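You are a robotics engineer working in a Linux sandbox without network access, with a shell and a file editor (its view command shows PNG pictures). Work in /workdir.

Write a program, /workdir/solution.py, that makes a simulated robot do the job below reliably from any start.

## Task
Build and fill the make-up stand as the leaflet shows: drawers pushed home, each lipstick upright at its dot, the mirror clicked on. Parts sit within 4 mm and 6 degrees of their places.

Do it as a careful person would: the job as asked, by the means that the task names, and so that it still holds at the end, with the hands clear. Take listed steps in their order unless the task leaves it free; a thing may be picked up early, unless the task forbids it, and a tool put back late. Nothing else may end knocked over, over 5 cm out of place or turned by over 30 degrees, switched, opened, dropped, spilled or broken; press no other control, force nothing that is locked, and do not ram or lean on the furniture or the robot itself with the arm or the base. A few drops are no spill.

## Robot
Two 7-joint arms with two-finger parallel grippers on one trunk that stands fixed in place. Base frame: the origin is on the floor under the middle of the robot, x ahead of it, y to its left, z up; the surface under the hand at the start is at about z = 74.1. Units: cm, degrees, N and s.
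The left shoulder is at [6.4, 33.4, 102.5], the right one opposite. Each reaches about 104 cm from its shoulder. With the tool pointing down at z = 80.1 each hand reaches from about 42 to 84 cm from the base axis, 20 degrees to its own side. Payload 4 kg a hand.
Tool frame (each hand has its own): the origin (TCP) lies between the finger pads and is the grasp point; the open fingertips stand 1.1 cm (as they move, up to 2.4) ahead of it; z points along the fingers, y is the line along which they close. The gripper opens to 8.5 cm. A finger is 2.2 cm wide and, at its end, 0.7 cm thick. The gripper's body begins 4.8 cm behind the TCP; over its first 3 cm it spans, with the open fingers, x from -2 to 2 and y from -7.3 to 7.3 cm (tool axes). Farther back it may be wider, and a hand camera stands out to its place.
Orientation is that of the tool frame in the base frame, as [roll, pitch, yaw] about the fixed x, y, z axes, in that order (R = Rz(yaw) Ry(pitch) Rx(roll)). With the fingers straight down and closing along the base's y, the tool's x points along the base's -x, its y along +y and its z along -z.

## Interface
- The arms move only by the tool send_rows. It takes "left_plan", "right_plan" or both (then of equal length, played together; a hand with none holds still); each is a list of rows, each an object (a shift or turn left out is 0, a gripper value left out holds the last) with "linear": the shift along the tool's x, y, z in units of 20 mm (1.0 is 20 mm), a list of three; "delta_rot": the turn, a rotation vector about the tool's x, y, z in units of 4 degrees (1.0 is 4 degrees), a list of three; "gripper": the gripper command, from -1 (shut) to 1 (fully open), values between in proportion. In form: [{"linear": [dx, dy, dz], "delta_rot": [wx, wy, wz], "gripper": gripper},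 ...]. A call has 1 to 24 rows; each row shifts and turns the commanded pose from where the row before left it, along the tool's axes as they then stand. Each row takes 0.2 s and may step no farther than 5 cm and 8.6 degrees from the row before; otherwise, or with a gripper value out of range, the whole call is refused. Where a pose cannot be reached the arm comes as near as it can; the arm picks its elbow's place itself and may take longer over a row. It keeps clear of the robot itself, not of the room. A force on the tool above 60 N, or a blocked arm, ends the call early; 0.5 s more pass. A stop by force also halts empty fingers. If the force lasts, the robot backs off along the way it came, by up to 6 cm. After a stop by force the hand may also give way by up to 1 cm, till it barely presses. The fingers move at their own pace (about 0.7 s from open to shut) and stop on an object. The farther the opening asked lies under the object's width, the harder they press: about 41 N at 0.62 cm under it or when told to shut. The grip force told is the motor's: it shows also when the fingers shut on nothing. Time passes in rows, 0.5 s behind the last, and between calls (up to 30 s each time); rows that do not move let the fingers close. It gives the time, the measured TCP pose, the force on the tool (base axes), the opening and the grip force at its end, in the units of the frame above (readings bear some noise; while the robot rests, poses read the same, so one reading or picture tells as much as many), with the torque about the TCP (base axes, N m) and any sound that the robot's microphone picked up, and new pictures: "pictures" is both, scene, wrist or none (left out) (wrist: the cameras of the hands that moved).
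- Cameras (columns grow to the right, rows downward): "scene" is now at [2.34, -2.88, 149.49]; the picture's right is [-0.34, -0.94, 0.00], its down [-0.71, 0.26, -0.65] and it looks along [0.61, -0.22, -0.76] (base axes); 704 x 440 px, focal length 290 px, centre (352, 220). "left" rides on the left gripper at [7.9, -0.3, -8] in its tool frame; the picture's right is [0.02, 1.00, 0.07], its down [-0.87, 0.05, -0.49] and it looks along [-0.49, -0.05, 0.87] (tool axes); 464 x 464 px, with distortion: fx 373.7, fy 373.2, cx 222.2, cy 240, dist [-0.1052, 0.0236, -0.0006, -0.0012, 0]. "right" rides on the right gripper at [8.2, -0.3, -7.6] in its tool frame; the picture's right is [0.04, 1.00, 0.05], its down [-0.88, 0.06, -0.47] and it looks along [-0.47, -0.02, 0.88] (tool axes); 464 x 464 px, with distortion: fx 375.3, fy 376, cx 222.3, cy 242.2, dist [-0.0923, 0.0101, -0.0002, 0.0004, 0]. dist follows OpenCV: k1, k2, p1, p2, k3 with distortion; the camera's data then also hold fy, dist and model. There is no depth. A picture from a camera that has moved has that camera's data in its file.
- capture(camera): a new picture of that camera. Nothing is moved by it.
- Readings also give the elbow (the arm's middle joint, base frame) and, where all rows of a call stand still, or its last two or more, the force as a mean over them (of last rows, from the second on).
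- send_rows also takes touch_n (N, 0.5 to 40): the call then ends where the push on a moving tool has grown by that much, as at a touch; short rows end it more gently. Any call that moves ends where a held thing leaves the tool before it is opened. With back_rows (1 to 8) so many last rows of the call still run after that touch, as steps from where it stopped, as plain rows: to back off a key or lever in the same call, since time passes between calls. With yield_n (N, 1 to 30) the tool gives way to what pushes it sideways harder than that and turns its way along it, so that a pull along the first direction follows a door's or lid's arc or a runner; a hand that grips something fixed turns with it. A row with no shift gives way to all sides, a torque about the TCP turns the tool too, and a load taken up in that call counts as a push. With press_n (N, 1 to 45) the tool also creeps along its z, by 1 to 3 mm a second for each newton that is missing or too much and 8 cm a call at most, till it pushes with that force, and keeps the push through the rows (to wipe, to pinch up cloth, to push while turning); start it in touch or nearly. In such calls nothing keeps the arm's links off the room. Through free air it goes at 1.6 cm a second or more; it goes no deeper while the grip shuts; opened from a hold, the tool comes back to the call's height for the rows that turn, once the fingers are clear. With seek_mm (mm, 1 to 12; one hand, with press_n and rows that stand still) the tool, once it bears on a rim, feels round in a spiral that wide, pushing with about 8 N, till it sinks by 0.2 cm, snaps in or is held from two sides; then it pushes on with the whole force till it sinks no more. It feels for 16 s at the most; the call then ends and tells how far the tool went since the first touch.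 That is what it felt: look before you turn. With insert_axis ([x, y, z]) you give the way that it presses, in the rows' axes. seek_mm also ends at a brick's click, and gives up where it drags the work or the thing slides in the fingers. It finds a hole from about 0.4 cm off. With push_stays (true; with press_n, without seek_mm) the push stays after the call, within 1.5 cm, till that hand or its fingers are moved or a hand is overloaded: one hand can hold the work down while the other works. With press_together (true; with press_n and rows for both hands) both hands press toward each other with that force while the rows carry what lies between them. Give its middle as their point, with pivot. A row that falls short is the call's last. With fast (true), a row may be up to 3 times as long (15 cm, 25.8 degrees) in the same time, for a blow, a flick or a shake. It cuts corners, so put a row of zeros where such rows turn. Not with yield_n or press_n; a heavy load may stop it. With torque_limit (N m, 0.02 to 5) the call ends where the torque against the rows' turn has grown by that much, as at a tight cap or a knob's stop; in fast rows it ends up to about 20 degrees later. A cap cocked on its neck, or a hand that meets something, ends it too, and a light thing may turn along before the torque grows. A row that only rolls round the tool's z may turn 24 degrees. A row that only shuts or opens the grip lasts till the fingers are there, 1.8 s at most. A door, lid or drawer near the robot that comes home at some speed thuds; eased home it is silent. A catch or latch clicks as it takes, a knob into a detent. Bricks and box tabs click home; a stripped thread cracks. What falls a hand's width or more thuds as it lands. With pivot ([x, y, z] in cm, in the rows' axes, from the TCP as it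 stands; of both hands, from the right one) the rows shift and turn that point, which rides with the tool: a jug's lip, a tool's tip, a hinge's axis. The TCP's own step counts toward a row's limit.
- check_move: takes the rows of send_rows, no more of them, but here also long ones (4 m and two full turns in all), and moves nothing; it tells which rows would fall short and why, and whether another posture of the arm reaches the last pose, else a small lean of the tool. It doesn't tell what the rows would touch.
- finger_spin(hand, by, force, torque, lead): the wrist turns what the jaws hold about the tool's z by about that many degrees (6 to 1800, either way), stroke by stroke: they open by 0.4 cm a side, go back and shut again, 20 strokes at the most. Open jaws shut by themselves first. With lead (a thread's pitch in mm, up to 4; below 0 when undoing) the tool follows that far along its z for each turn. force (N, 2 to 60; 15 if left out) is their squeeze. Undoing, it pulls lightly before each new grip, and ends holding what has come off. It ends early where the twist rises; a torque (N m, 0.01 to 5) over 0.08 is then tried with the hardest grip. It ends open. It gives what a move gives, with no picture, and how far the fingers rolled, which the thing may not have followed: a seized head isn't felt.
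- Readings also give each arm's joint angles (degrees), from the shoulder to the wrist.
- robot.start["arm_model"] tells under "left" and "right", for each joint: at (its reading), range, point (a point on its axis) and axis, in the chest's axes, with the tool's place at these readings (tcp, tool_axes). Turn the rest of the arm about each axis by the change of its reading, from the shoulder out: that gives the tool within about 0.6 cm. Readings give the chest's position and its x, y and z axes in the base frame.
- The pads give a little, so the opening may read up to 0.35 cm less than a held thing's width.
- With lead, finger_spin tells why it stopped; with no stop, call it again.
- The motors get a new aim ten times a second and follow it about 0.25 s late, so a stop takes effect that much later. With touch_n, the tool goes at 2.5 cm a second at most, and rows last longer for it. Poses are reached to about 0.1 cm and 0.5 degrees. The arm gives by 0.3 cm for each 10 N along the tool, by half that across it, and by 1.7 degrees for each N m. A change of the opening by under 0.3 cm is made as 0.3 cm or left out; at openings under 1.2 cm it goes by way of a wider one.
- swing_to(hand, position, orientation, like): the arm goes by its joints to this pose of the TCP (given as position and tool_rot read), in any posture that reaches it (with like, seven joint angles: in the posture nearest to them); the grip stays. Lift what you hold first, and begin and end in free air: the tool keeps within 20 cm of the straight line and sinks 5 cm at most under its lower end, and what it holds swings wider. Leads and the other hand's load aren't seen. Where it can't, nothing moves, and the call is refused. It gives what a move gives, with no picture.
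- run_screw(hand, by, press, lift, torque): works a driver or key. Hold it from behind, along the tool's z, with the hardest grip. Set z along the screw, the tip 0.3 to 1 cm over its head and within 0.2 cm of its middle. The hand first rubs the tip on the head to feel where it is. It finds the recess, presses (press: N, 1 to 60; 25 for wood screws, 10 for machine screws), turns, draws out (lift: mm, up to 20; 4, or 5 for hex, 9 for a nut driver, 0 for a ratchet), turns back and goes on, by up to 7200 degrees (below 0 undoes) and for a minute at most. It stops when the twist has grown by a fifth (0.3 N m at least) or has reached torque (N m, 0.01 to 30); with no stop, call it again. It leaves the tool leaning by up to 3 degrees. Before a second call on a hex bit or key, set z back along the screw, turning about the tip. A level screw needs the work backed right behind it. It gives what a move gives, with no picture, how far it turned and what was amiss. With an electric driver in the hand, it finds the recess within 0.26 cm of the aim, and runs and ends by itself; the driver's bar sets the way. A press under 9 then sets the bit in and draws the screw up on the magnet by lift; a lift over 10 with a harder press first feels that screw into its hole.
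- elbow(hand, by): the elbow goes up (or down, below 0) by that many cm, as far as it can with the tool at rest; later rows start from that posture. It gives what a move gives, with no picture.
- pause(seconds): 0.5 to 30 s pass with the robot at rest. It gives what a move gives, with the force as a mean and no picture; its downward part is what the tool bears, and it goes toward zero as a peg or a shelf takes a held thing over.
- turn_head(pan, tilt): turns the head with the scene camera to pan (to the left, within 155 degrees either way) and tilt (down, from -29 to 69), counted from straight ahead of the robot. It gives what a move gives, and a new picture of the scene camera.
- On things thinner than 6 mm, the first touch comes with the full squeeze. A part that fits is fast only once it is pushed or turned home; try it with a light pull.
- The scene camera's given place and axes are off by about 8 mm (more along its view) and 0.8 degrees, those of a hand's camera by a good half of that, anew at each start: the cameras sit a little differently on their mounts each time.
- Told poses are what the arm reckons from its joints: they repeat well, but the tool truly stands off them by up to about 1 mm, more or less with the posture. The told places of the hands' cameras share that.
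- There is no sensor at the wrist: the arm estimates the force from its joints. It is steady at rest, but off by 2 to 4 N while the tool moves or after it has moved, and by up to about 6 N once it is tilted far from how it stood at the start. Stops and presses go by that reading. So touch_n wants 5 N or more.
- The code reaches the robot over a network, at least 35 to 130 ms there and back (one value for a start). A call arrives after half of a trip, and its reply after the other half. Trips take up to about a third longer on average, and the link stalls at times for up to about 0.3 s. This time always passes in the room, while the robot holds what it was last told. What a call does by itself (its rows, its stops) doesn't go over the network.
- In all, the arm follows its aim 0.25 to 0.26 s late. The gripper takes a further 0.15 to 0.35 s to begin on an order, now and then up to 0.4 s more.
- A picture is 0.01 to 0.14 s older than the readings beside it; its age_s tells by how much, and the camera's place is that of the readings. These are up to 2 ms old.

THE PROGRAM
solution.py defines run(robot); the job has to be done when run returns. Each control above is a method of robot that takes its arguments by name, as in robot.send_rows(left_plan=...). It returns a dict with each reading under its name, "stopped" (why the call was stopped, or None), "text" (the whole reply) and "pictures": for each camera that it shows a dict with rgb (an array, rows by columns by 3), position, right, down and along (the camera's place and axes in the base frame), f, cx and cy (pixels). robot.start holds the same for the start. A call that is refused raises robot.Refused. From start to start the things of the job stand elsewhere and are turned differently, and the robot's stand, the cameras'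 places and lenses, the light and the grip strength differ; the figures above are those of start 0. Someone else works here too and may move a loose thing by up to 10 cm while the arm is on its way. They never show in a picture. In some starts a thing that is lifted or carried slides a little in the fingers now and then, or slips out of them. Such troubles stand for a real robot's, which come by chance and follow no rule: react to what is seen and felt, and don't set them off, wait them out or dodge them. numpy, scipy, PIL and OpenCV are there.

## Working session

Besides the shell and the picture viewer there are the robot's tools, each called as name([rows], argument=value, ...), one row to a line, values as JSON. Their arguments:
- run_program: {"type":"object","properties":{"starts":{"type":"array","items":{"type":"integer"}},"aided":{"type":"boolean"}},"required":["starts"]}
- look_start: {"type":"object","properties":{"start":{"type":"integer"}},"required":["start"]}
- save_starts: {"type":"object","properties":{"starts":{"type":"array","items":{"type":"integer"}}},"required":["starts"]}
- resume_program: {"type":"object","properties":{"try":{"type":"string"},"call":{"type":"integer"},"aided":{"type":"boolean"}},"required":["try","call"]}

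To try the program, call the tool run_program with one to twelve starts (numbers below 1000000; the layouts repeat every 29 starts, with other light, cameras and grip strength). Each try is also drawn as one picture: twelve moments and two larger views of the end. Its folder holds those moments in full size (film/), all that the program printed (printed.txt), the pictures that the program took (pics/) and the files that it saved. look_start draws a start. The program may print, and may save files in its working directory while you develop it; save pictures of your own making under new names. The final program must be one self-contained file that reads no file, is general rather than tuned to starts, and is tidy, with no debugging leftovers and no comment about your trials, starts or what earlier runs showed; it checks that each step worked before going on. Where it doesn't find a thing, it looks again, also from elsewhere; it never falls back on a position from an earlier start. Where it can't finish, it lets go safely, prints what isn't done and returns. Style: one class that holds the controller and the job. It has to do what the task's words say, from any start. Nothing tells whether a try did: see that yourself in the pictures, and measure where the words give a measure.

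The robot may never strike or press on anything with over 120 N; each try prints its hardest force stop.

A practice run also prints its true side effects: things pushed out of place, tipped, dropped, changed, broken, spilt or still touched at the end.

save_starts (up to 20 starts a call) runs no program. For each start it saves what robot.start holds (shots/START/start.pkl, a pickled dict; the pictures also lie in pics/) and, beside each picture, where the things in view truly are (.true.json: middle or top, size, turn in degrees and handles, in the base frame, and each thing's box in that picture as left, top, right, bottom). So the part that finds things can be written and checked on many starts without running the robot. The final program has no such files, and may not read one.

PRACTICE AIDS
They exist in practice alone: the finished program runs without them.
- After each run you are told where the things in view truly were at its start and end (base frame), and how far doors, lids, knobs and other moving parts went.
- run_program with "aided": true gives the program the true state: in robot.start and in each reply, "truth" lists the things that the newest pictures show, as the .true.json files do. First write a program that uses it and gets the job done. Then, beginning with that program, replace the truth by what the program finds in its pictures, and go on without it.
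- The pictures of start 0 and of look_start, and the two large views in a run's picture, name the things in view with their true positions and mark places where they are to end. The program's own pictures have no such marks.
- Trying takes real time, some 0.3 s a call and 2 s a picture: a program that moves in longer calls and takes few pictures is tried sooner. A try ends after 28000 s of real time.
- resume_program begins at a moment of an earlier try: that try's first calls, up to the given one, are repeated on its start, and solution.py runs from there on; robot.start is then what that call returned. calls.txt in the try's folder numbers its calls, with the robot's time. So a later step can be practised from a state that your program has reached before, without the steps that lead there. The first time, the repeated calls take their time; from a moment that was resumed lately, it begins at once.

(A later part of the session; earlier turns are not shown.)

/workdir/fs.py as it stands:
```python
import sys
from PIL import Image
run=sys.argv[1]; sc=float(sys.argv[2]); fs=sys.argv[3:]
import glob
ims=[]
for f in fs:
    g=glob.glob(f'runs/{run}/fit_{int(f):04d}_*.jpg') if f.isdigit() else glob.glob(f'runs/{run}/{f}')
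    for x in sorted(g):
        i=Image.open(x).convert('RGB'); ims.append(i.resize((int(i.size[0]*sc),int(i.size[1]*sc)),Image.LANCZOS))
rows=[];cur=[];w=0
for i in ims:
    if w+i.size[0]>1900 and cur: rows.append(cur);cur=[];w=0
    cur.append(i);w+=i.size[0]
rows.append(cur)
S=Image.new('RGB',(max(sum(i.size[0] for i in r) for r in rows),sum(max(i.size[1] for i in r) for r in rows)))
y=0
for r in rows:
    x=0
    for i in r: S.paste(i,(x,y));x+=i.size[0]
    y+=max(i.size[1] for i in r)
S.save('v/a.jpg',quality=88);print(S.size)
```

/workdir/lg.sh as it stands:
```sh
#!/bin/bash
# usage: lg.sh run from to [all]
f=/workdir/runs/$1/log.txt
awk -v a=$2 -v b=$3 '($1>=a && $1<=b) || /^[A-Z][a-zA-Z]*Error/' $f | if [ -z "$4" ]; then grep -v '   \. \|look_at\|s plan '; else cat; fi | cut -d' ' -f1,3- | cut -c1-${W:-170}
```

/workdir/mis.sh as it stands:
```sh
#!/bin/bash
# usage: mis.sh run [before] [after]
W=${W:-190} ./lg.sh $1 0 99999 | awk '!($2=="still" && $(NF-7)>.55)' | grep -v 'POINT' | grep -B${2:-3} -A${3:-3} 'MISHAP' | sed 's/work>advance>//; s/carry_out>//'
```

```bash
cd /workdir && W=220 ./mis.sh 057_start130 12 1 | grep -v "still\|likeliest" | head -48; grep -n "deck" runs/057_start130/log.txt | cut -c1-170 | sed -n 1,45p
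```

```text
167 PLACED upright [-0.01 0.06 -0.01 0.15 -0.06 -0.43]
167 CHOSEN back panel left [-2.5 0 5.5] 0 1.44 3.00 left [-2.5 0 5.5] 0 2.69 3.00 meet None cost 4.13
172 measure back panel 0.95 [0.01 0 0 0.03 0.05 0]
184 measure back panel 0.77 [-0.03 0 0.02 0.01 0.02 -0.02] base 0.79 [-0.05 0.07 0.03 -0.04 0.06 -0.19] [0 0.03 -0.08 0.01 0 0.04]
190 short back panel -0.28
192 measure back panel 0.76 [0.04 -0.01 0.03 -0.06 -0.04 -0.01] base 0.66 [0.34 -0.53 0.06 0.1 -0.01 -0.9] [0.01 0 -0.02 0 -0.09 0.01]
196 measure back panel 0.65 [0.06 -0.18 -0.36 0.87 -0.17 -0.29] base 0.57 [0.09 0.05 0.09 -0.01 -0.07 -0.13] [-0.02 0.05 -0.11 0.01 -0.11 0.02]
196 PLACED back panel [-0.27 0.03 -0.54 0.28 0.28 -0.22]
196 CHOSEN deck right [0 5.2 3.1] -20 8.19 4.70 right [0 5.2 3.1] -20 10.50 4.70 meet None cost 18.69
201 measure deck 0.66 [0 0 0 0.03 0.02 -0.01]
206 measure deck 0.60 [0 0.12 0.07 2.43 0.06 0.01]
218 measure deck 0.27 [0.03 0.01 0.05 1.18 -0.03 0] base 0.23 [0.16 -0.48 -0.01 0.01 0.03 0.32] [0.03 -0.01 -0.02 -0.02 0.07 0.03]
218 MISHAP the stand is not where it was insert>sight>measure_in_hand><lambda>>measure_at_stand
--
283 REFOUND onyx lipstick [47.19 -18.28 75.02 95.3 -0.1 -17.4]
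284 measure deck 0.17 [0.02 0.02 -0.26 1.4 0.13 0]
284 measure deck 0.27 [-0.01 0 -0.01 0.02 -0.04 0]
284 travel fault right 7.00 ease -7.00 [20 49 0 33 -24 119 128] 19 25 over 0.00 [44 -44 108 180 0 0] [52.91 -4.37 90.72 -179.9 -31.1 155.5]
295 measure deck 0.28 [-0.02 0.01 0.18 0.53 0.33 -0.02] base 0.66 [-0.04 0.01 0.03 -0.01 0.07 -0.11] [-0.02 -0.01 0 0.01 0.07 0.01]
295 measure deck 0.71 [-0.01 0.01 -0.03 0.4 -0.08 0.01] base 0.79 [-0.07 0.03 0.01 -0.06 0.02 0.08] [0 -0.04 -0.05 0.03 0.02 -0.03]
295 SWUNG deck [-0.06 1.47 -2.4 28.21 0 -0.34] 0.13
295 travel fault right 22.71 ease -22.71 [13 87 0 1 -47 135 121] 4 6 over 0.00 [52.91 -4.37 90.72 -179.9 -31.1 155.5] [54.23 -4.89 90.26 180 -59.4 155.9]
296 TANGLED right [12.1 58.8 -21.7 47.9 -5.8 95.8 128.8] [54.23 -4.89 90.26 180 -59.4 155.9]
374 travel fault right 30 [52.91 -4.37 90.72 -179.9 -31.1 155.5] [54.23 -4.89 90.26 180 -59.4 155.9]
374 MISHAP there is no free way for the right arm insert>poise>travel>cross>plan_travel
403 measure base 0.77 [0 -0.02 -0.05 0.07 0.23 0.02] [-0.01 0.03 -0.04 0.01 0.03 -0.09] [0.05 0.02 -0.03 0.03 0.04 0.01] [0.06 0.02 -0.05 0.05 0.05 0.01]
406 ELBOW left [24 65 -33 46 -16 45 64] [35 61 0 47 -53 52 79]
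409 measure ruby lipstick 0.82 [0.02 0.01 -0.05 -0.28 0.08 0] [0 -0.02 -0.01 0.02 0 0]
417 measure shadow brush 0.87 [0.05 -0.03 0.03 -0.39 0.4 0] [0 -0.02 0.01 0.03 0 0]
418 TANGLED left [10.2 65.7 -26.4 58.5 -41.8 74 86.4] [31.19 -27.15 88.8 154.9 -42.5 -24.5]
477 travel fault left 30 [51.34 -13.87 92.06 134.7 -52.9 -69.4] [31.19 -27.15 88.8 154.9 -42.5 -24.5]
485 ELBOW left [19 56 -37 47 -17 74 59] [31 52 0 48 -49 82 71]
487 measure post 0.75 [-0.19 0.04 -0.02 0.03 0.04 0.95] [0.01 0 0 0.01 0.02 0]
488 measure deck 0.21 [0.04 0.16 0.04 3.66 -0.4 0.29]
488 measure deck 0.58 [0 0 0 0 0 0]
499 measure deck 0.66 [0.01 0.03 0.03 0.04 -0.09 0.06] [0.07 0.03 -0.09 0.07 0.03 -0.13]
506 MISHAP no hand can put the deck aside plan_step>plan_aside
506 NUDGE deck right -2.14 [77.01 -9.08 82.9 -160 0 -14.8] [-1.53 -5.8 0]
--
717 MISHAP the plum lipstick is nowhere to be seen take_stock>find_again>find
757 measure base 0.74 [0.05 0.01 -0.02 0 0.04 -0.05] [-0.03 -0.05 0.07 0 0.06 0.03] [0.01 -0.01 0.05 0 -0.07 0] [0.02 0.07 0 0 0.03 0]
842 MISHAP the plum lipstick is nowhere to be seen take_stock>find_again>find
882 measure base 0.74 [0.04 0 0 0.03 0 -0.05] [0.01 -0.05 0.03 -0.01 0.03 0] [0 0 0.03 0 -0.08 0.04] [0.01 0.07 0 -0.04 0.02 0]
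--
938 ELBOW right [40 46 64 93 -52 85 -60] [4 33 0 91 -18 64 -90]
968 MISHAP the plum lipstick is nowhere to be seen take_stock>find_again>find
1007 measure base 0.75 [0.04 0.01 -0.04 -0.03 0.02 -0.07] [0 -0.06 0.07 0.03 0.04 0.04] [-0.01 0 0.04 -0.01 -0.08 0.03] [0.02 0.05 0.02 -0.02 0.04 0]
1092 MISHAP the plum lipstick is nowhere to be seen take_stock>find_again>find
16:22 40s likeliest deck 0.46 19 [85.18 -15.15 74.28]
21:22 71s likeliest deck 0.68 6 [85.51 -15.39 73.55]
223:196 490s plan deck right [0 5.2 3.1] -20 8.19 4.70 right [0 5.2 3.1] -20 10.50 4.70 meet None cost 18.69
224:196 490s CHOSEN deck right [0 5.2 3.1] -20 8.19 4.70 right [0 5.2 3.1] -20 10.50 4.70 meet None cost 18.69
228:201 498s measure deck 0.66 [0 0 0 0.03 0.02 -0.01]
233:206 505s measure deck 0.60 [0 0.12 0.07 2.43 0.06 0.01]
242:218 531s measure deck 0.27 [0.03 0.01 0.05 1.18 -0.03 0] base 0.23 [0.16 -0.48 -0.01 0.01 0.03 0.32] [0.03 -0.01 -0.02 -0.02 0.07 0.03]
322:284 784s measure deck 0.17 [0.02 0.02 -0.26 1.4 0.13 0]
323:284 788s measure deck 0.27 [-0.01 0 -0.01 0.02 -0.04 0]
332:295 813s measure deck 0.28 [-0.02 0.01 0.18 0.53 0.33 -0.02] base 0.66 [-0.04 0.01 0.03 -0.01 0.07 -0.11] [-0.02 -0.01 0 0.01 0.07 0.01]
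333:295 818s measure deck 0.71 [-0.01 0.01 -0.03 0.4 -0.08 0.01] base 0.79 [-0.07 0.03 0.01 -0.06 0.02 0.08] [0 -0.04 -0.05 0.03 0.02 -0.03]
334:295 818s SWUNG deck [-0.06 1.47 -2.4 28.21 0 -0.34] 0.13
406:488 1004s measure deck 0.21 [0.04 0.16 0.04 3.66 -0.4 0.29]
407:488 1006s measure deck 0.58 [0 0 0 0 0 0]
415:499 1029s measure deck 0.66 [0.01 0.03 0.03 0.04 -0.09 0.06] [0.07 0.03 -0.09 0.07 0.03 -0.13]
424:506 1039s plan deck None
425:506 1042s plan deck None
426:506 1044s plan deck None
427:506 1044s MISHAP no hand can put the deck aside work>advance>plan_step>plan_aside
429:506 1045s NUDGE deck right -2.14 [77.01 -9.08 82.9 -160 0 -14.8] [-1.53 -5.8 0]
464:551 1087s still deck 0.09 1397.22 [0.11 -0.1 0.55 1.05 -0.86 0.64]
471:559 1095s measure deck 0.12 [0.16 0.04 -0.36 -3.28 -0.79 0.14] [0.12 0.12 0 -0.26 0.25 0.06]
525:605 1153s likeliest deck 0.62 6 [63.53 -28.03 73.5]
526:605 1153s REFOUND deck [63.53 -28.03 73.5 0.1 0 89.3]
671:757 1783s still deck 0.74 3167.29 [-0.02 0.01 -0.02 -0.19 0.05 -0.05]
791:882 2168s still deck 0.76 3144.26 [-0.02 0.01 -0.03 0.07 0.01 0]
911:1007 2556s still deck 0.75 3136.28 [0.01 -0.02 0.01 -0.29 -0.08 0.01]
```

View /workdir/runs/057_start130/film.png

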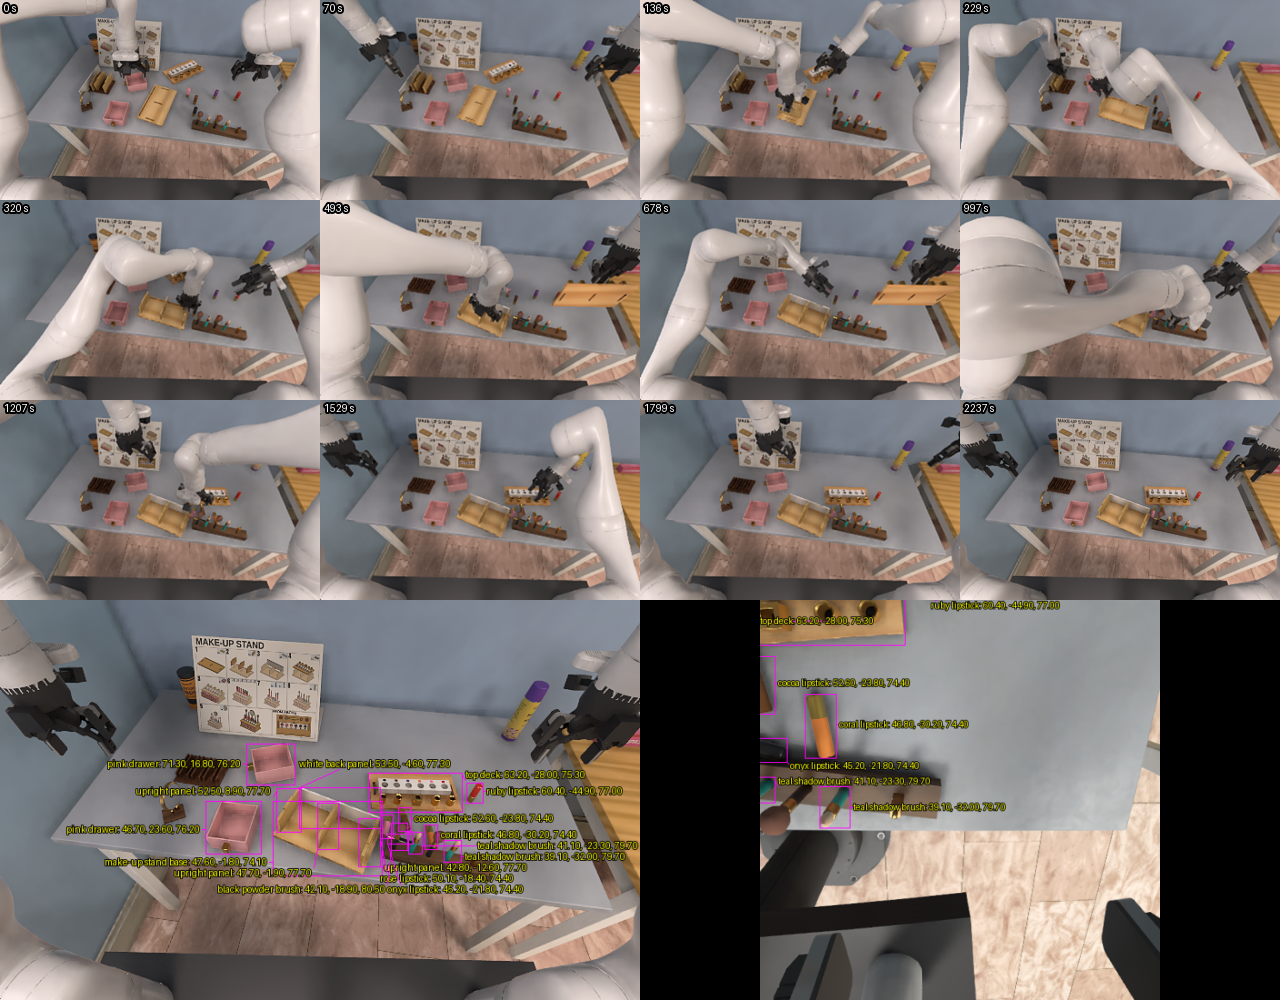

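```bash
cd /workdir && for r in runs/0{39,40,41,45,50,51,53,57}_*; do c=$(grep -h "CHOSEN deck" $r/log.txt | head -1 | cut -d' ' -f5-); [ -z "$c" ] && continue; n=${r##*start}; s=$(grep -h "SWUNG deck" $r/log.txt | cut -d' ' -f5- | tr '\n' ' '); m=$(grep -h -A12 "CHOSEN deck" $r/log.txt | grep "measure deck" | sed -n 2p | cut -d' ' -f5-11); echo "$((n%29)) ${r#runs/} $c | $m | $s" ; done | sort -n | sed 's/ meet None//' | cut -c1-210 | grep "5.2\|7 -0.3\|meet"; ls -d runs/0{39,40,41,45,50,51,53,57}_* | wc -l; python fs.py 057_start130 0.6 184 192 196 218
```

```text
1 039_start30 right [0 5.2 3.1] 30 5.75 4.70 right [0 5.2 3.1] 30 3.29 4.70 cost 9.04 |  | 
1 053_start117 right [0 5.2 3.1] 30 12.24 4.70 right [0 5.2 3.1] 30 9.86 4.70 cost 22.10 | 0.62 [0 0 0 0.02 0 0] | 
4 039_start33 right [0 5.2 3.1] 15 2.46 4.70 right [0 5.2 3.1] 15 2.80 4.70 cost 5.27 |  | 
4 053_start120 right [-2.8 -0.3 2.3] 0 5.22 6.50 right [-2.8 -0.3 2.3] 0 4.14 6.50 cost 9.36 | 0.72 [0 0 0 0.03 0 0] | [-0.15 0.01 -0.43 -0.07 4.58 0.09] 1.00 
5 039_start34 right [0 5.2 3.1] 55 16.62 4.70 right [0 5.2 3.1] 55 10.50 4.70 cost 27.11 | 0.69 [0 -0.02 0.01 0.02 0.09 0.28] | 
5 040_start63 right [0 5.2 3.1] 55 14.86 4.70 right [0 5.2 3.1] 55 9.47 4.70 cost 24.33 |  | 
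5 053_start121 right [0 5.2 3.1] 55 22.66 4.70 right [0 5.2 3.1] 55 16.56 4.70 cost 39.22 |  | 
7 040_start36 right [0 5.2 2.7] -5 3.53 4.70 right [0 5.2 2.7] -5 2.69 4.70 cost 6.23 | 0.45 [0.02 -0.03 -0.47 0.62 -0.12 -0.01] | 
8 040_start37 right [0 5.2 3.1] -10 2.46 4.60 right [0 5.2 3.1] -10 2.33 4.60 cost 4.79 | 0.59 [-0.01 0.01 -0.04 0 0.11 0.02] | 
8 057_start124 right [0 5.2 3.1] -5 9.23 4.60 right [0 5.2 3.1] -5 8.15 4.60 cost 17.38 | 0.60 [0 0 0 -0.01 0.01 0] | 
9 039_start38 right [-7 -0.3 2.7] -30 11.87 6.50 left [0 5.2 3.1] -5 2.87 4.70 meet [51.02 3.65 91.55 -18.9 1.6 94.4] cost 42.27 |  | 
9 057_start125 right [-2.8 -0.3 2.7] -30 17.28 6.50 left [2.8 -0.3 2.7] 10 6.00 6.50 meet [55.71 -0.3 90.94 0 6.8 90] cost 48.28 |  | 
10 039_start68 right [0 5.2 3.1] -10 1.72 4.70 right [0 5.2 3.1] -10 2.98 4.70 cost 4.70 |  | 
10 057_start126 right [0 5.2 2.7] -5 8.29 4.70 right [0 5.2 2.7] -5 9.52 4.70 cost 17.81 | 0.56 [0 0 0 -0.08 -0.08 -0.03] | 
11 040_start40 right [0 5.2 3.1] -15 2.36 4.60 right [0 5.2 3.1] -15 3.21 4.60 cost 5.58 | 0.57 [-0.02 0.04 0.04 -0.28 -0.06 -0.13] | 
11 057_start127 right [0 5.2 3.1] -15 8.87 4.60 right [0 5.2 3.1] -15 9.72 4.60 cost 18.59 | 0.61 [0 0 0 0 -0.02 0] | 
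14 050_start101 right [0 5.2 3.1] -20 8.17 4.70 right [0 5.2 3.1] -20 10.35 4.70 cost 18.52 | 0.67 [0 0 0 0 -0.02 0.01] | 
14 057_start130 right [0 5.2 3.1] -20 8.19 4.70 right [0 5.2 3.1] -20 10.50 4.70 cost 18.69 | 0.60 [0 0.12 0.07 2.43 0.06 0.01] | [-0.06 1.47 -2.4 28.21 0 -0.34] 0.13 
20 041_start49 right [-2.8 -0.3 2.7] -30 9.00 6.30 left [2.8 -0.3 2.7] 30 8.81 6.30 meet [47.72 -1.17 92.05 0 25 90] cost 42.86 | 0.68 [0 0 -0.04 0.13 -0.07 -0.08] | 
20 050_start107 right [-2.8 -0.3 2.7] -30 8.12 6.30 left [2.8 -0.3 2.7] 30 8.73 6.30 meet [56.81 -1.17 92.13 -27.2 22.5 78.9] cost 42.24 | 0.71 [0 0 0 0 -0.01 0] | 
21 039_start50 right [0 5.2 3.1] -40 6.18 4.70 left [-7 -0.3 2.7] -30 17.66 6.50 meet [45.54 1.33 90.28 -0.3 33.4 -143.6] cost 50.37 |  | 
21 040_start79 right [0 5.2 3.1] -40 6.16 4.70 left [-7 -0.3 2.7] -30 17.37 6.50 meet [48.1 -14.74 89.53 41.6 33.1 -95.6] cost 51.07 | 0.60 [0.01 -0.03 -0.03 -0.22 -0.16 0.02] | 
21 051_start108 right [0 5.2 3.1] -40 11.81 4.70 left [-7 -0.3 2.7] -30 25.07 6.50 meet [53.53 -0.69 90.19 20.5 16.8 -134.6] cost 64.24 | 0.64 [0 0 0 0 0 0] | 
22 040_start80 right [0 5.2 2.7] 0 1.44 4.70 right [0 5.2 2.7] 0 1.53 4.70 cost 2.97 | 0.58 [0.01 -0.04 -0.03 -0.18 0.09 -0.01] | 
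24 051_start111 right [0 5.2 3.1] -10 9.07 4.60 right [0 5.2 3.1] -10 8.83 4.60 cost 17.90 | 0.50 [0 -0.01 0.01 -0.23 0.01 -0.01] | 
25 045_start54 right [0 5.2 3.1] -30 15.15 4.70 right [0 5.2 3.1] -30 10.84 4.70 cost 25.99 | 0.62 [0 0 0 -0.01 0 0] | 
25 051_start112 right [0 5.2 3.1] -30 15.17 4.70 right [0 5.2 3.1] -30 10.91 4.70 cost 26.08 | 0.62 [0 -0.01 0 -0.02 0.01 -0.02] | 
26 041_start55 left [7 -0.3 2.7] 30 21.91 6.30 left [7 -0.3 2.7] 30 20.67 6.30 cost 42.58 | 0.71 [-0.02 -0.01 0.03 -0.09 0.15 0.12] | 
26 051_start113 left [7 -0.3 2.7] 30 21.13 6.30 left [7 -0.3 2.7] 30 23.28 6.30 cost 44.41 | 0.71 [0 0 0 0 0 0] | 
27 045_start56 right [0 5.2 3.1] 30 12.67 4.60 right [0 5.2 3.1] 30 13.06 4.60 cost 25.72 | 0.63 [0 0 0.01 -0.04 0 0] | 
27 051_start114 right [0 5.2 3.1] 30 12.58 4.60 right [0 5.2 3.1] 30 13.41 4.60 cost 25.99 | 0.63 [0 0 0 0.01 -0.08 0] | 
64
(1113, 2224)
```

View /workdir/v/a.jpg

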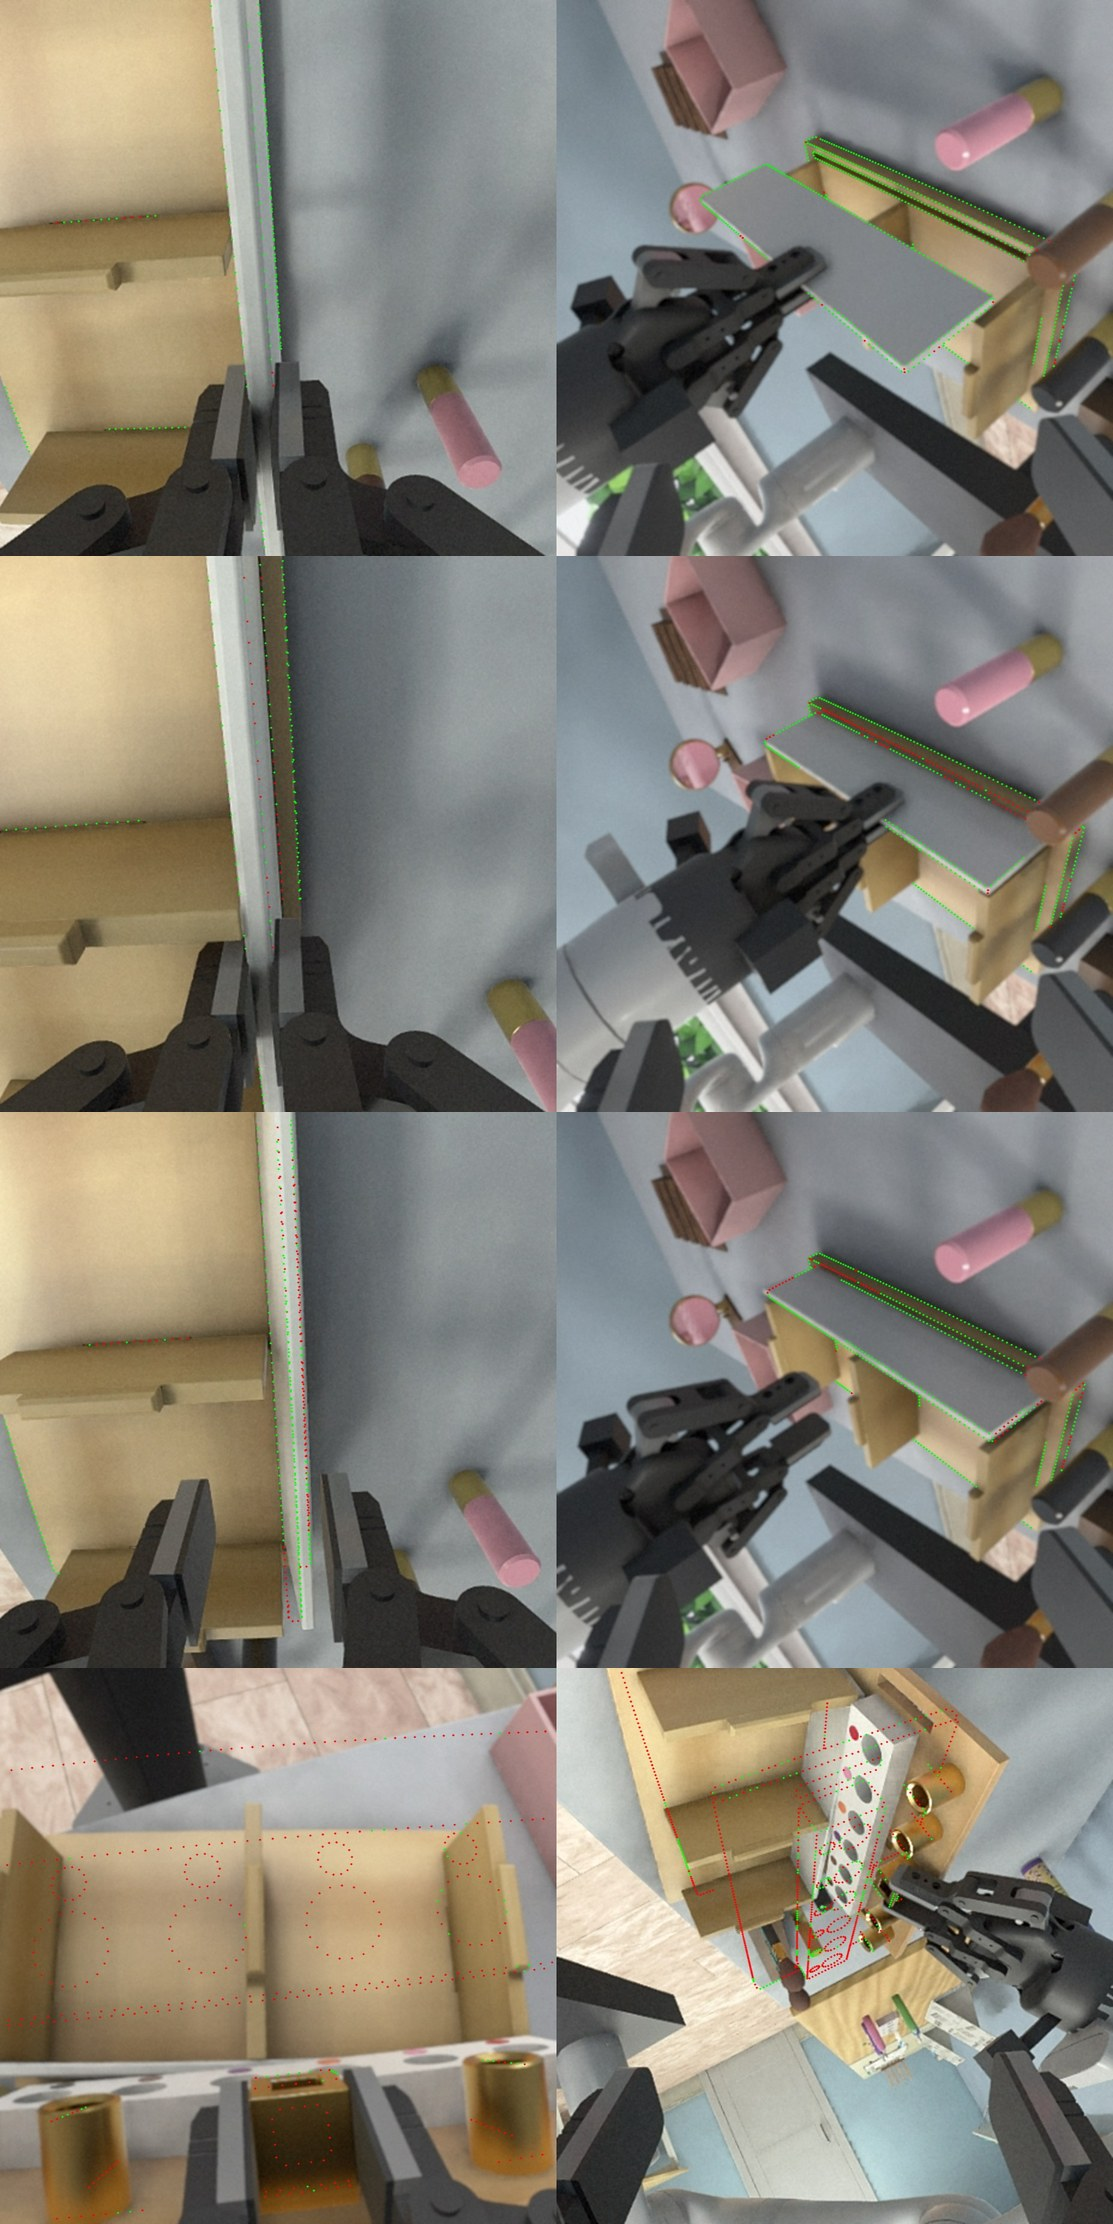

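```bash
cd /workdir && wc -l src/*.py && cat src/c_parts.py
```

```text
   208 src/a_geo.py
   157 src/b_shape.py
   174 src/c_parts.py
   217 src/d_edge.py
   176 src/e_find.py
   229 src/f_move.py
   233 src/g_see.py
    77 src/h_hold.py
   125 src/i_plan.py
   281 src/j_put.py
   207 src/k_room.py
   321 src/m_job.py
    28 src/t_mot.py
    93 src/z_log.py
  2526 total


# ---------------------------------------------------------------- the parts
# Each part's frame lies at the middle of its foot, as the part sits in the stand: x along the stand, y to its rear.
# The sizes are nominal; the kit's true scale is measured in the pictures.

SLOTS = (-11.8, 0., 11.8)
HOLES = (-9., -5.4, -1.8, 1.8, 5.4, 9.)
CUPS = {'powder brush': (-10., 10.), 'shadow brush': (-5.6, 5.6)}
BAYS = (-5.9, 5.9)
FOOTPRINT = np.array([(-13.2, 13.2), (-7.5, 7.5)])
FORECOURT = np.array([(-11.3, 11.3), (-21.6, -7.5)])  # where the drawers are led in
ROUND = 24  # the number of ways round in which a round part is tried
DEEP_GRIP = 2.7  # how low an upright is held to slide the base by it
PANELS = ('upright', 'back panel')
SHADES = ('ruby', 'rose', 'coral', 'plum', 'cocoa', 'onyx')
SLOT_Y, GROOVE_Y, DRAWER_Y, HOLE_Y, DOT_Y, CUP_Y = .1, 6.55, .2, .1, -1.68, 5.2
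BASE_TOP, TAB, STOREY, DECK_TOP, HOLE_FLOOR, HOLDER_TOP, CUP_TOP, POST_TOP, PIN = 1.4, .8, 5.8, .9, 1.3, 2.9, 3.7, 7., 1.25


def base_items():
    items = box(13.2, 7.5, (.22, BASE_TOP), 'wood') + box(12.4, 6.7, (0, .22), '', False)
    return items + rim(0, GROOVE_Y, BASE_TOP, 12.05, .335) + sum((rim(x, SLOT_Y, BASE_TOP, .44, 2.55) for x in SLOTS), [])


def upright_items():
    items = [item for item in box(.4, 6, (TAB, TAB + STOREY), 'wood') if item[0] == 'solid' or abs(item[1][1]) > 2.5]
    return items + [item for item in box(.38, 2.48, (.05, 7.3), 'wood')
                    if item[0] == 'solid' or not TAB < item[1][2] < TAB + STOREY]


def deck_items():
    items = box(13.2, (-6.6, 7.4), (0, DECK_TOP), 'wood') + box(10.8, (-2.4, 1.8), (DECK_TOP, HOLDER_TOP), 'white')
    items += box(1.18, (CUP_Y - 1.18, CUP_Y + 1.18), (DECK_TOP, CUP_TOP), 'brass') + rim(0, CUP_Y, CUP_TOP, .64, .64)
    for x in SLOTS[::2]:
        items += rim(x, 0, DECK_TOP, .44, 2.55)
    for x in HOLES:
        items += ring((x, HOLE_Y, HOLDER_TOP), 1.) + ring((x, DOT_Y, HOLDER_TOP), .47)
    for x in sum(CUPS.values(), ()):
        items += rod(x, CUP_Y, (DECK_TOP, CUP_TOP), .9, 'brass')
    return items


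def drawer_items():
    items = [item for item in box(5.35, 6, (0, 5.45), 'pink') if item[0] == 'edge'] + rim(0, 0, 5.45, 4.96, 5.61)
    for side in (-1, 1):
        items += box((4.96 * side, 5.35 * side), 6, (0, 5.45), 'pink', False)
        items += box(5.35, (5.61 * side, 6 * side), (0, 5.45), 'pink', False)
    return items + box(5.35, 6, (0, .4), 'pink', False) + box(.75, (-7.95, -6), (2.05, 4.1), 'brass')


def lipstick_items(shade):
    items = rod(0, 0, (0, 2.55), .94, 'brass') + rod(0, 0, (2.55, 7.1), .94, shade)
    return items + ring(.05 * Z, .92) + ring(2.55 * Z, .94) + ring(7.08 * Z, .92)


def brush_items(handle, head, heights, radii):
    items = rod(0, 0, (0, 7.5), .6, handle) + rod(0, 0, (7.5, 9.5), .6, 'brass') + ring(.05 * Z, .58) + ring(7.5 * Z, .6)
    for low, high, radius in zip(heights, heights[1:], radii):
        items += rod(0, 0, (low, high), radius, head, False)
    return items


def mirror_items():
    disc = shift(z=5.65) @ turn(X, 90)
    items = [('solid', disc, np.array([4, 4, .42]), True, 'brass'), ('solid', disc, np.array([3.7, 3.7, .6]), True, '')]
    for radius, y in ((4, -.42), (4, .42), (3.7, -.6), (3.7, .6)):
        items += ring((0, y, 5.65), radius, (X, Z))
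    return items + rod(0, 0, (0, 1.7), .86, 'brass') + ring(.05 * Z, .84)


def leaflet_items():
    """The board, with the wooden patches of its two boldest drawings."""
    patches = ((6.1, 18.4), (1.7, 3.5)), ((6.1, 18.4), (5.4, 7.7)), ((-5, -1), (2.4, 4))
    return box(20.9, (0, .2), (0, 29.7), '') + sum((box(xs, (-.06, 0), zs, 'wood', False) for xs, zs in patches), [])


def grips(width, closing, xs, ys, zs, cost=0., leans=range(-60, 61, 10), reach=1.):
    """Ways to hold a part: the fingers close along an axis, lean about it and reach so far past one of the points."""
    return [Record(width=width, closing=closing, point=np.array(point, float), lean=lean, flip=flip, reach=reach,
                   cost=cost + .6 * norm(np.abs(point) - np.abs([xs[0], ys[0], zs[0]])),
                   axes=aligning(Y, closing) @ turn(Y, lean) @ FINGERS_DOWN @ turn(Z, flip))
            for point in itertools.product(xs, ys, zs) for flip in (0, 180) for lean in leans]


def low_grips(width, closing, xs, ys, zs, height, downs=(-90, 90)):
    """Grips for a fallen part, whose points lie at that height above the table; at the leans in downs the tool points down."""
    return [grip for down in downs for tilt in (0, -15, 15, -30, 30) for slope in [np.radians(abs(tilt))]
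            for grip in grips(width, closing, xs, ys, zs, 8 + .15 * abs(tilt) / height, [down + tilt],
                              (.95 * height - .14 - 1.1 * np.sin(slope)) / np.cos(slope))]


def tipped(axis, *angles):
    return [turn(axis, angle) for angle in angles]


PUSHES = grips(0, X, [0], [-13], [3.5], leans=range(-30, 61, 15)) + grips(0, Y, [0], [-13], [3], 2, range(-45, 46, 15))


def all_kinds():
    """Each kind of thing: how many ways round it looks the same, its grips, the depth of its seat, the ways in which it
    may fall, and how high it stands at first and how deep in its holder."""
    def kind(items, symmetry, holds=(), depth=0., falls=tipped(X, 25, 50, 72, 90, 108), stance=pose(), sunk=0.):
        return Record(shape=shape(items), symmetry=symmetry, stance=stance, sunk=sunk, depth=depth, falls=falls,
                      turns=np.array([turn(Z, 360 * i / symmetry) for i in range(symmetry)]),
                      grips=[grip for grip in holds if symmetry == 1 or grip.closing[2] or not grip.flip])

    raised, cup, leaning = shift(z=.38), CUP_TOP - DECK_TOP, (0, 18, 36, 54, 72, 90)
    upright = (grips(.8, X, [0], [0, -2, 2, -4.6, 4.6], [5.2, 6.2]) + grips(.8, X, [0], [0], [6.95], 4)
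               + grips(.8, X, [0], [0], [DEEP_GRIP], 8) + grips(.8, X, [0], [0], [7.7], 30)
               + low_grips(STOREY, Z, [0], [-4.2, 4.2], [TAB + STOREY / 2], .4))
    panel = grips(.6, Y, [-2.5, 2.5, -5, 5, -8, 8], [0], [4.4, 5.5]) + low_grips(6.47, Z, [0, -4, 4, -8, 8], [0], [3.27], .3, [0])
    deck = (grips(4.2, Y, [0, -2.8, 2.8], [-.3], [2.3]) + grips(4.2, Y, [0, -2.8, 2.8], [-.3], [2.7], 4)
            + grips(4.2, Y, [-7, 7], [-.3], [2.3, 2.7], 24) + grips(2.36, X, [0], [CUP_Y], [2.7, 3.1], 14, range(-65, 66, 5)))
    drawer = (grips(.39, Y, [-2.4, 2.4], [-5.8], [4]) + grips(.39, Y, [0], [5.8], [4], 3)
              + grips(.39, X, [-5.15, 5.15], [-3.5], [4], 9) + grips(1.5, X, [0], [-7.4, -7.9], [3.1], 6, range(-30, 211, 15))
              + grips(2.05, Z, [0], [-7.4], [3.08], 9, range(-90, 91, 30)))
    brush = grips(1.2, Y, [0], [0], [7, 6, 8, 4.5]) + low_grips(1.2, Y, [0], [0], [7, 3.5], .6)
    post = grips(1.2, Y, [0], [0], [5.4]) + low_grips(1.2, Y, [0], [0], [5.4, 2], .6)
    mirror = grips(1.2, Y, [0], [0], [6.7]) + low_grips(1.72, X, [0], [0], [.2], .86)
    lipstick = (grips(1.88, Y, [0], [0], [5.3]) + low_grips(1.88, Y, [0], [0], [5.3, 1.8], .94)
                + grips(1.88, Y, [0], [0], [3.5], 16, (-105, -90, -75, 75, 90, 105), .35))
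    return {
        'base': kind(base_items(), 1, falls=()),
        'upright': kind(upright_items(), 2, upright, TAB, tipped(Y, *leaning) + [turn(X, 28) @ turn(Y, 90)], raised, 1.2),
        'back panel': kind(box(12, .3, (.03, 6.5), 'white'), 2, panel, TAB,
                           tipped(X, *leaning) + [turn(Y, 20) @ turn(X, 90)], raised),
        'deck': kind(deck_items(), 1, deck, TAB, ()),
        'drawer': kind(drawer_items(), 1, drawer, falls=tipped(X, -90, -15, 15, 180) + tipped(Y, -90, -15, 15, 90)),
        'powder brush': kind(brush_items('ebony', 'sable', (9.5, 10.6, 12.8, 13.4), (.9, 1.3, .9)),
                             ROUND, brush, cup, stance=raised, sunk=2.3),
        'shadow brush': kind(brush_items('teal', 'cream', (9.5, 11.1, 11.8), (.55, .35)), ROUND, brush, cup, stance=raised, sunk=2.3),
        'post': kind(box(.6, .6, (0, POST_TOP), 'brass') + rod(0, 0, (POST_TOP, POST_TOP + PIN), .29, 'brass'),
                     4, post, cup, stance=raised, sunk=2.3),
        'mirror': kind(mirror_items(), 2, mirror, PIN, tipped(X, 20, 45, 70, 90, 105), shift(z=.9)),
        'leaflet': kind(leaflet_items(), 1, falls=(), stance=turn(X, -30)),
        **{shade + ' lipstick': kind(lipstick_items(shade), ROUND, lipstick, HOLDER_TOP - HOLE_FLOOR) for shade in SHADES}}


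def resting(body, turned):
    """The pose in which a shape, so turned, lies on the floor of its frame."""
    corners = apply(turned, body.corners)
    return shift(*-apply(turned, body.centre)[:2], -corners[..., 2].min()) @ turned


def seat_of(place):
    return place.host.part.pose @ place.seat


def fingertip(opening):
    """How far the fingertips stand ahead of the TCP."""
    return np.sqrt(5.749 ** 2 - (opening / 2 - .57) ** 2) - 3.3


@functools.lru_cache(maxsize=None)
def hand_shape(opening, skin=False):
    gap, tip = opening / 2, fingertip(opening)
    boxes = [(2, 6.3 + gap / 4, (-9.8, -4.75)), ((-5.4, -3), 1.5, (-12.3, -8.2)),
             ((6.4, 9.9), 1.7, (-11.6, -7.6)), ((3, 8), 1.7, (-14, -10.5)), ((3.8, 7.6), 4.7, (-17, -14))]
    items = rod(0, 0, (-14, -8.5), 3.9, '', False) + rod(0, 0, (-36, -14), 4.9, '', False)
    for side in (-1, 1):
        def span(inner, outer):
            return side * inner, side * min(outer, 7.4)

        boxes += [(1.1, span(gap, gap + .7), (tip - 3.75, tip)), (.8, span(gap + .1, gap + 1.25), (tip - 4.2, tip - .65)),
                  (1.35, span(gap + .1, gap + 3), (tip - 5.8, tip - 4.2)),
                  (1.95, span(gap + .1, gap + 1.4), (tip - 5.8, tip - 4.4)),
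                  (1.95, span(.7 * gap + .2, gap + 4.4), (-4.75, tip - 5.6))]
        for x, y in ((1.103, .156), (1.103, .664), (-1.088, .005)):
            items += line((x, side * (gap + y), tip - 3.4), (x, side * (gap + y), tip - .5), step=.2)
        items += line((-.7, side * gap, tip + .01), (.7, side * gap, tip + .01), step=.15)
        for x, z in ((1.06, tip - .272), (1.1, tip - 3.732)):
            items += line((x, side * (gap + .18), z), (x, side * (gap + .6), z), step=.05)
    return shape(items + sum((box(*limits, '', False) for limits in boxes), []), skin)
```

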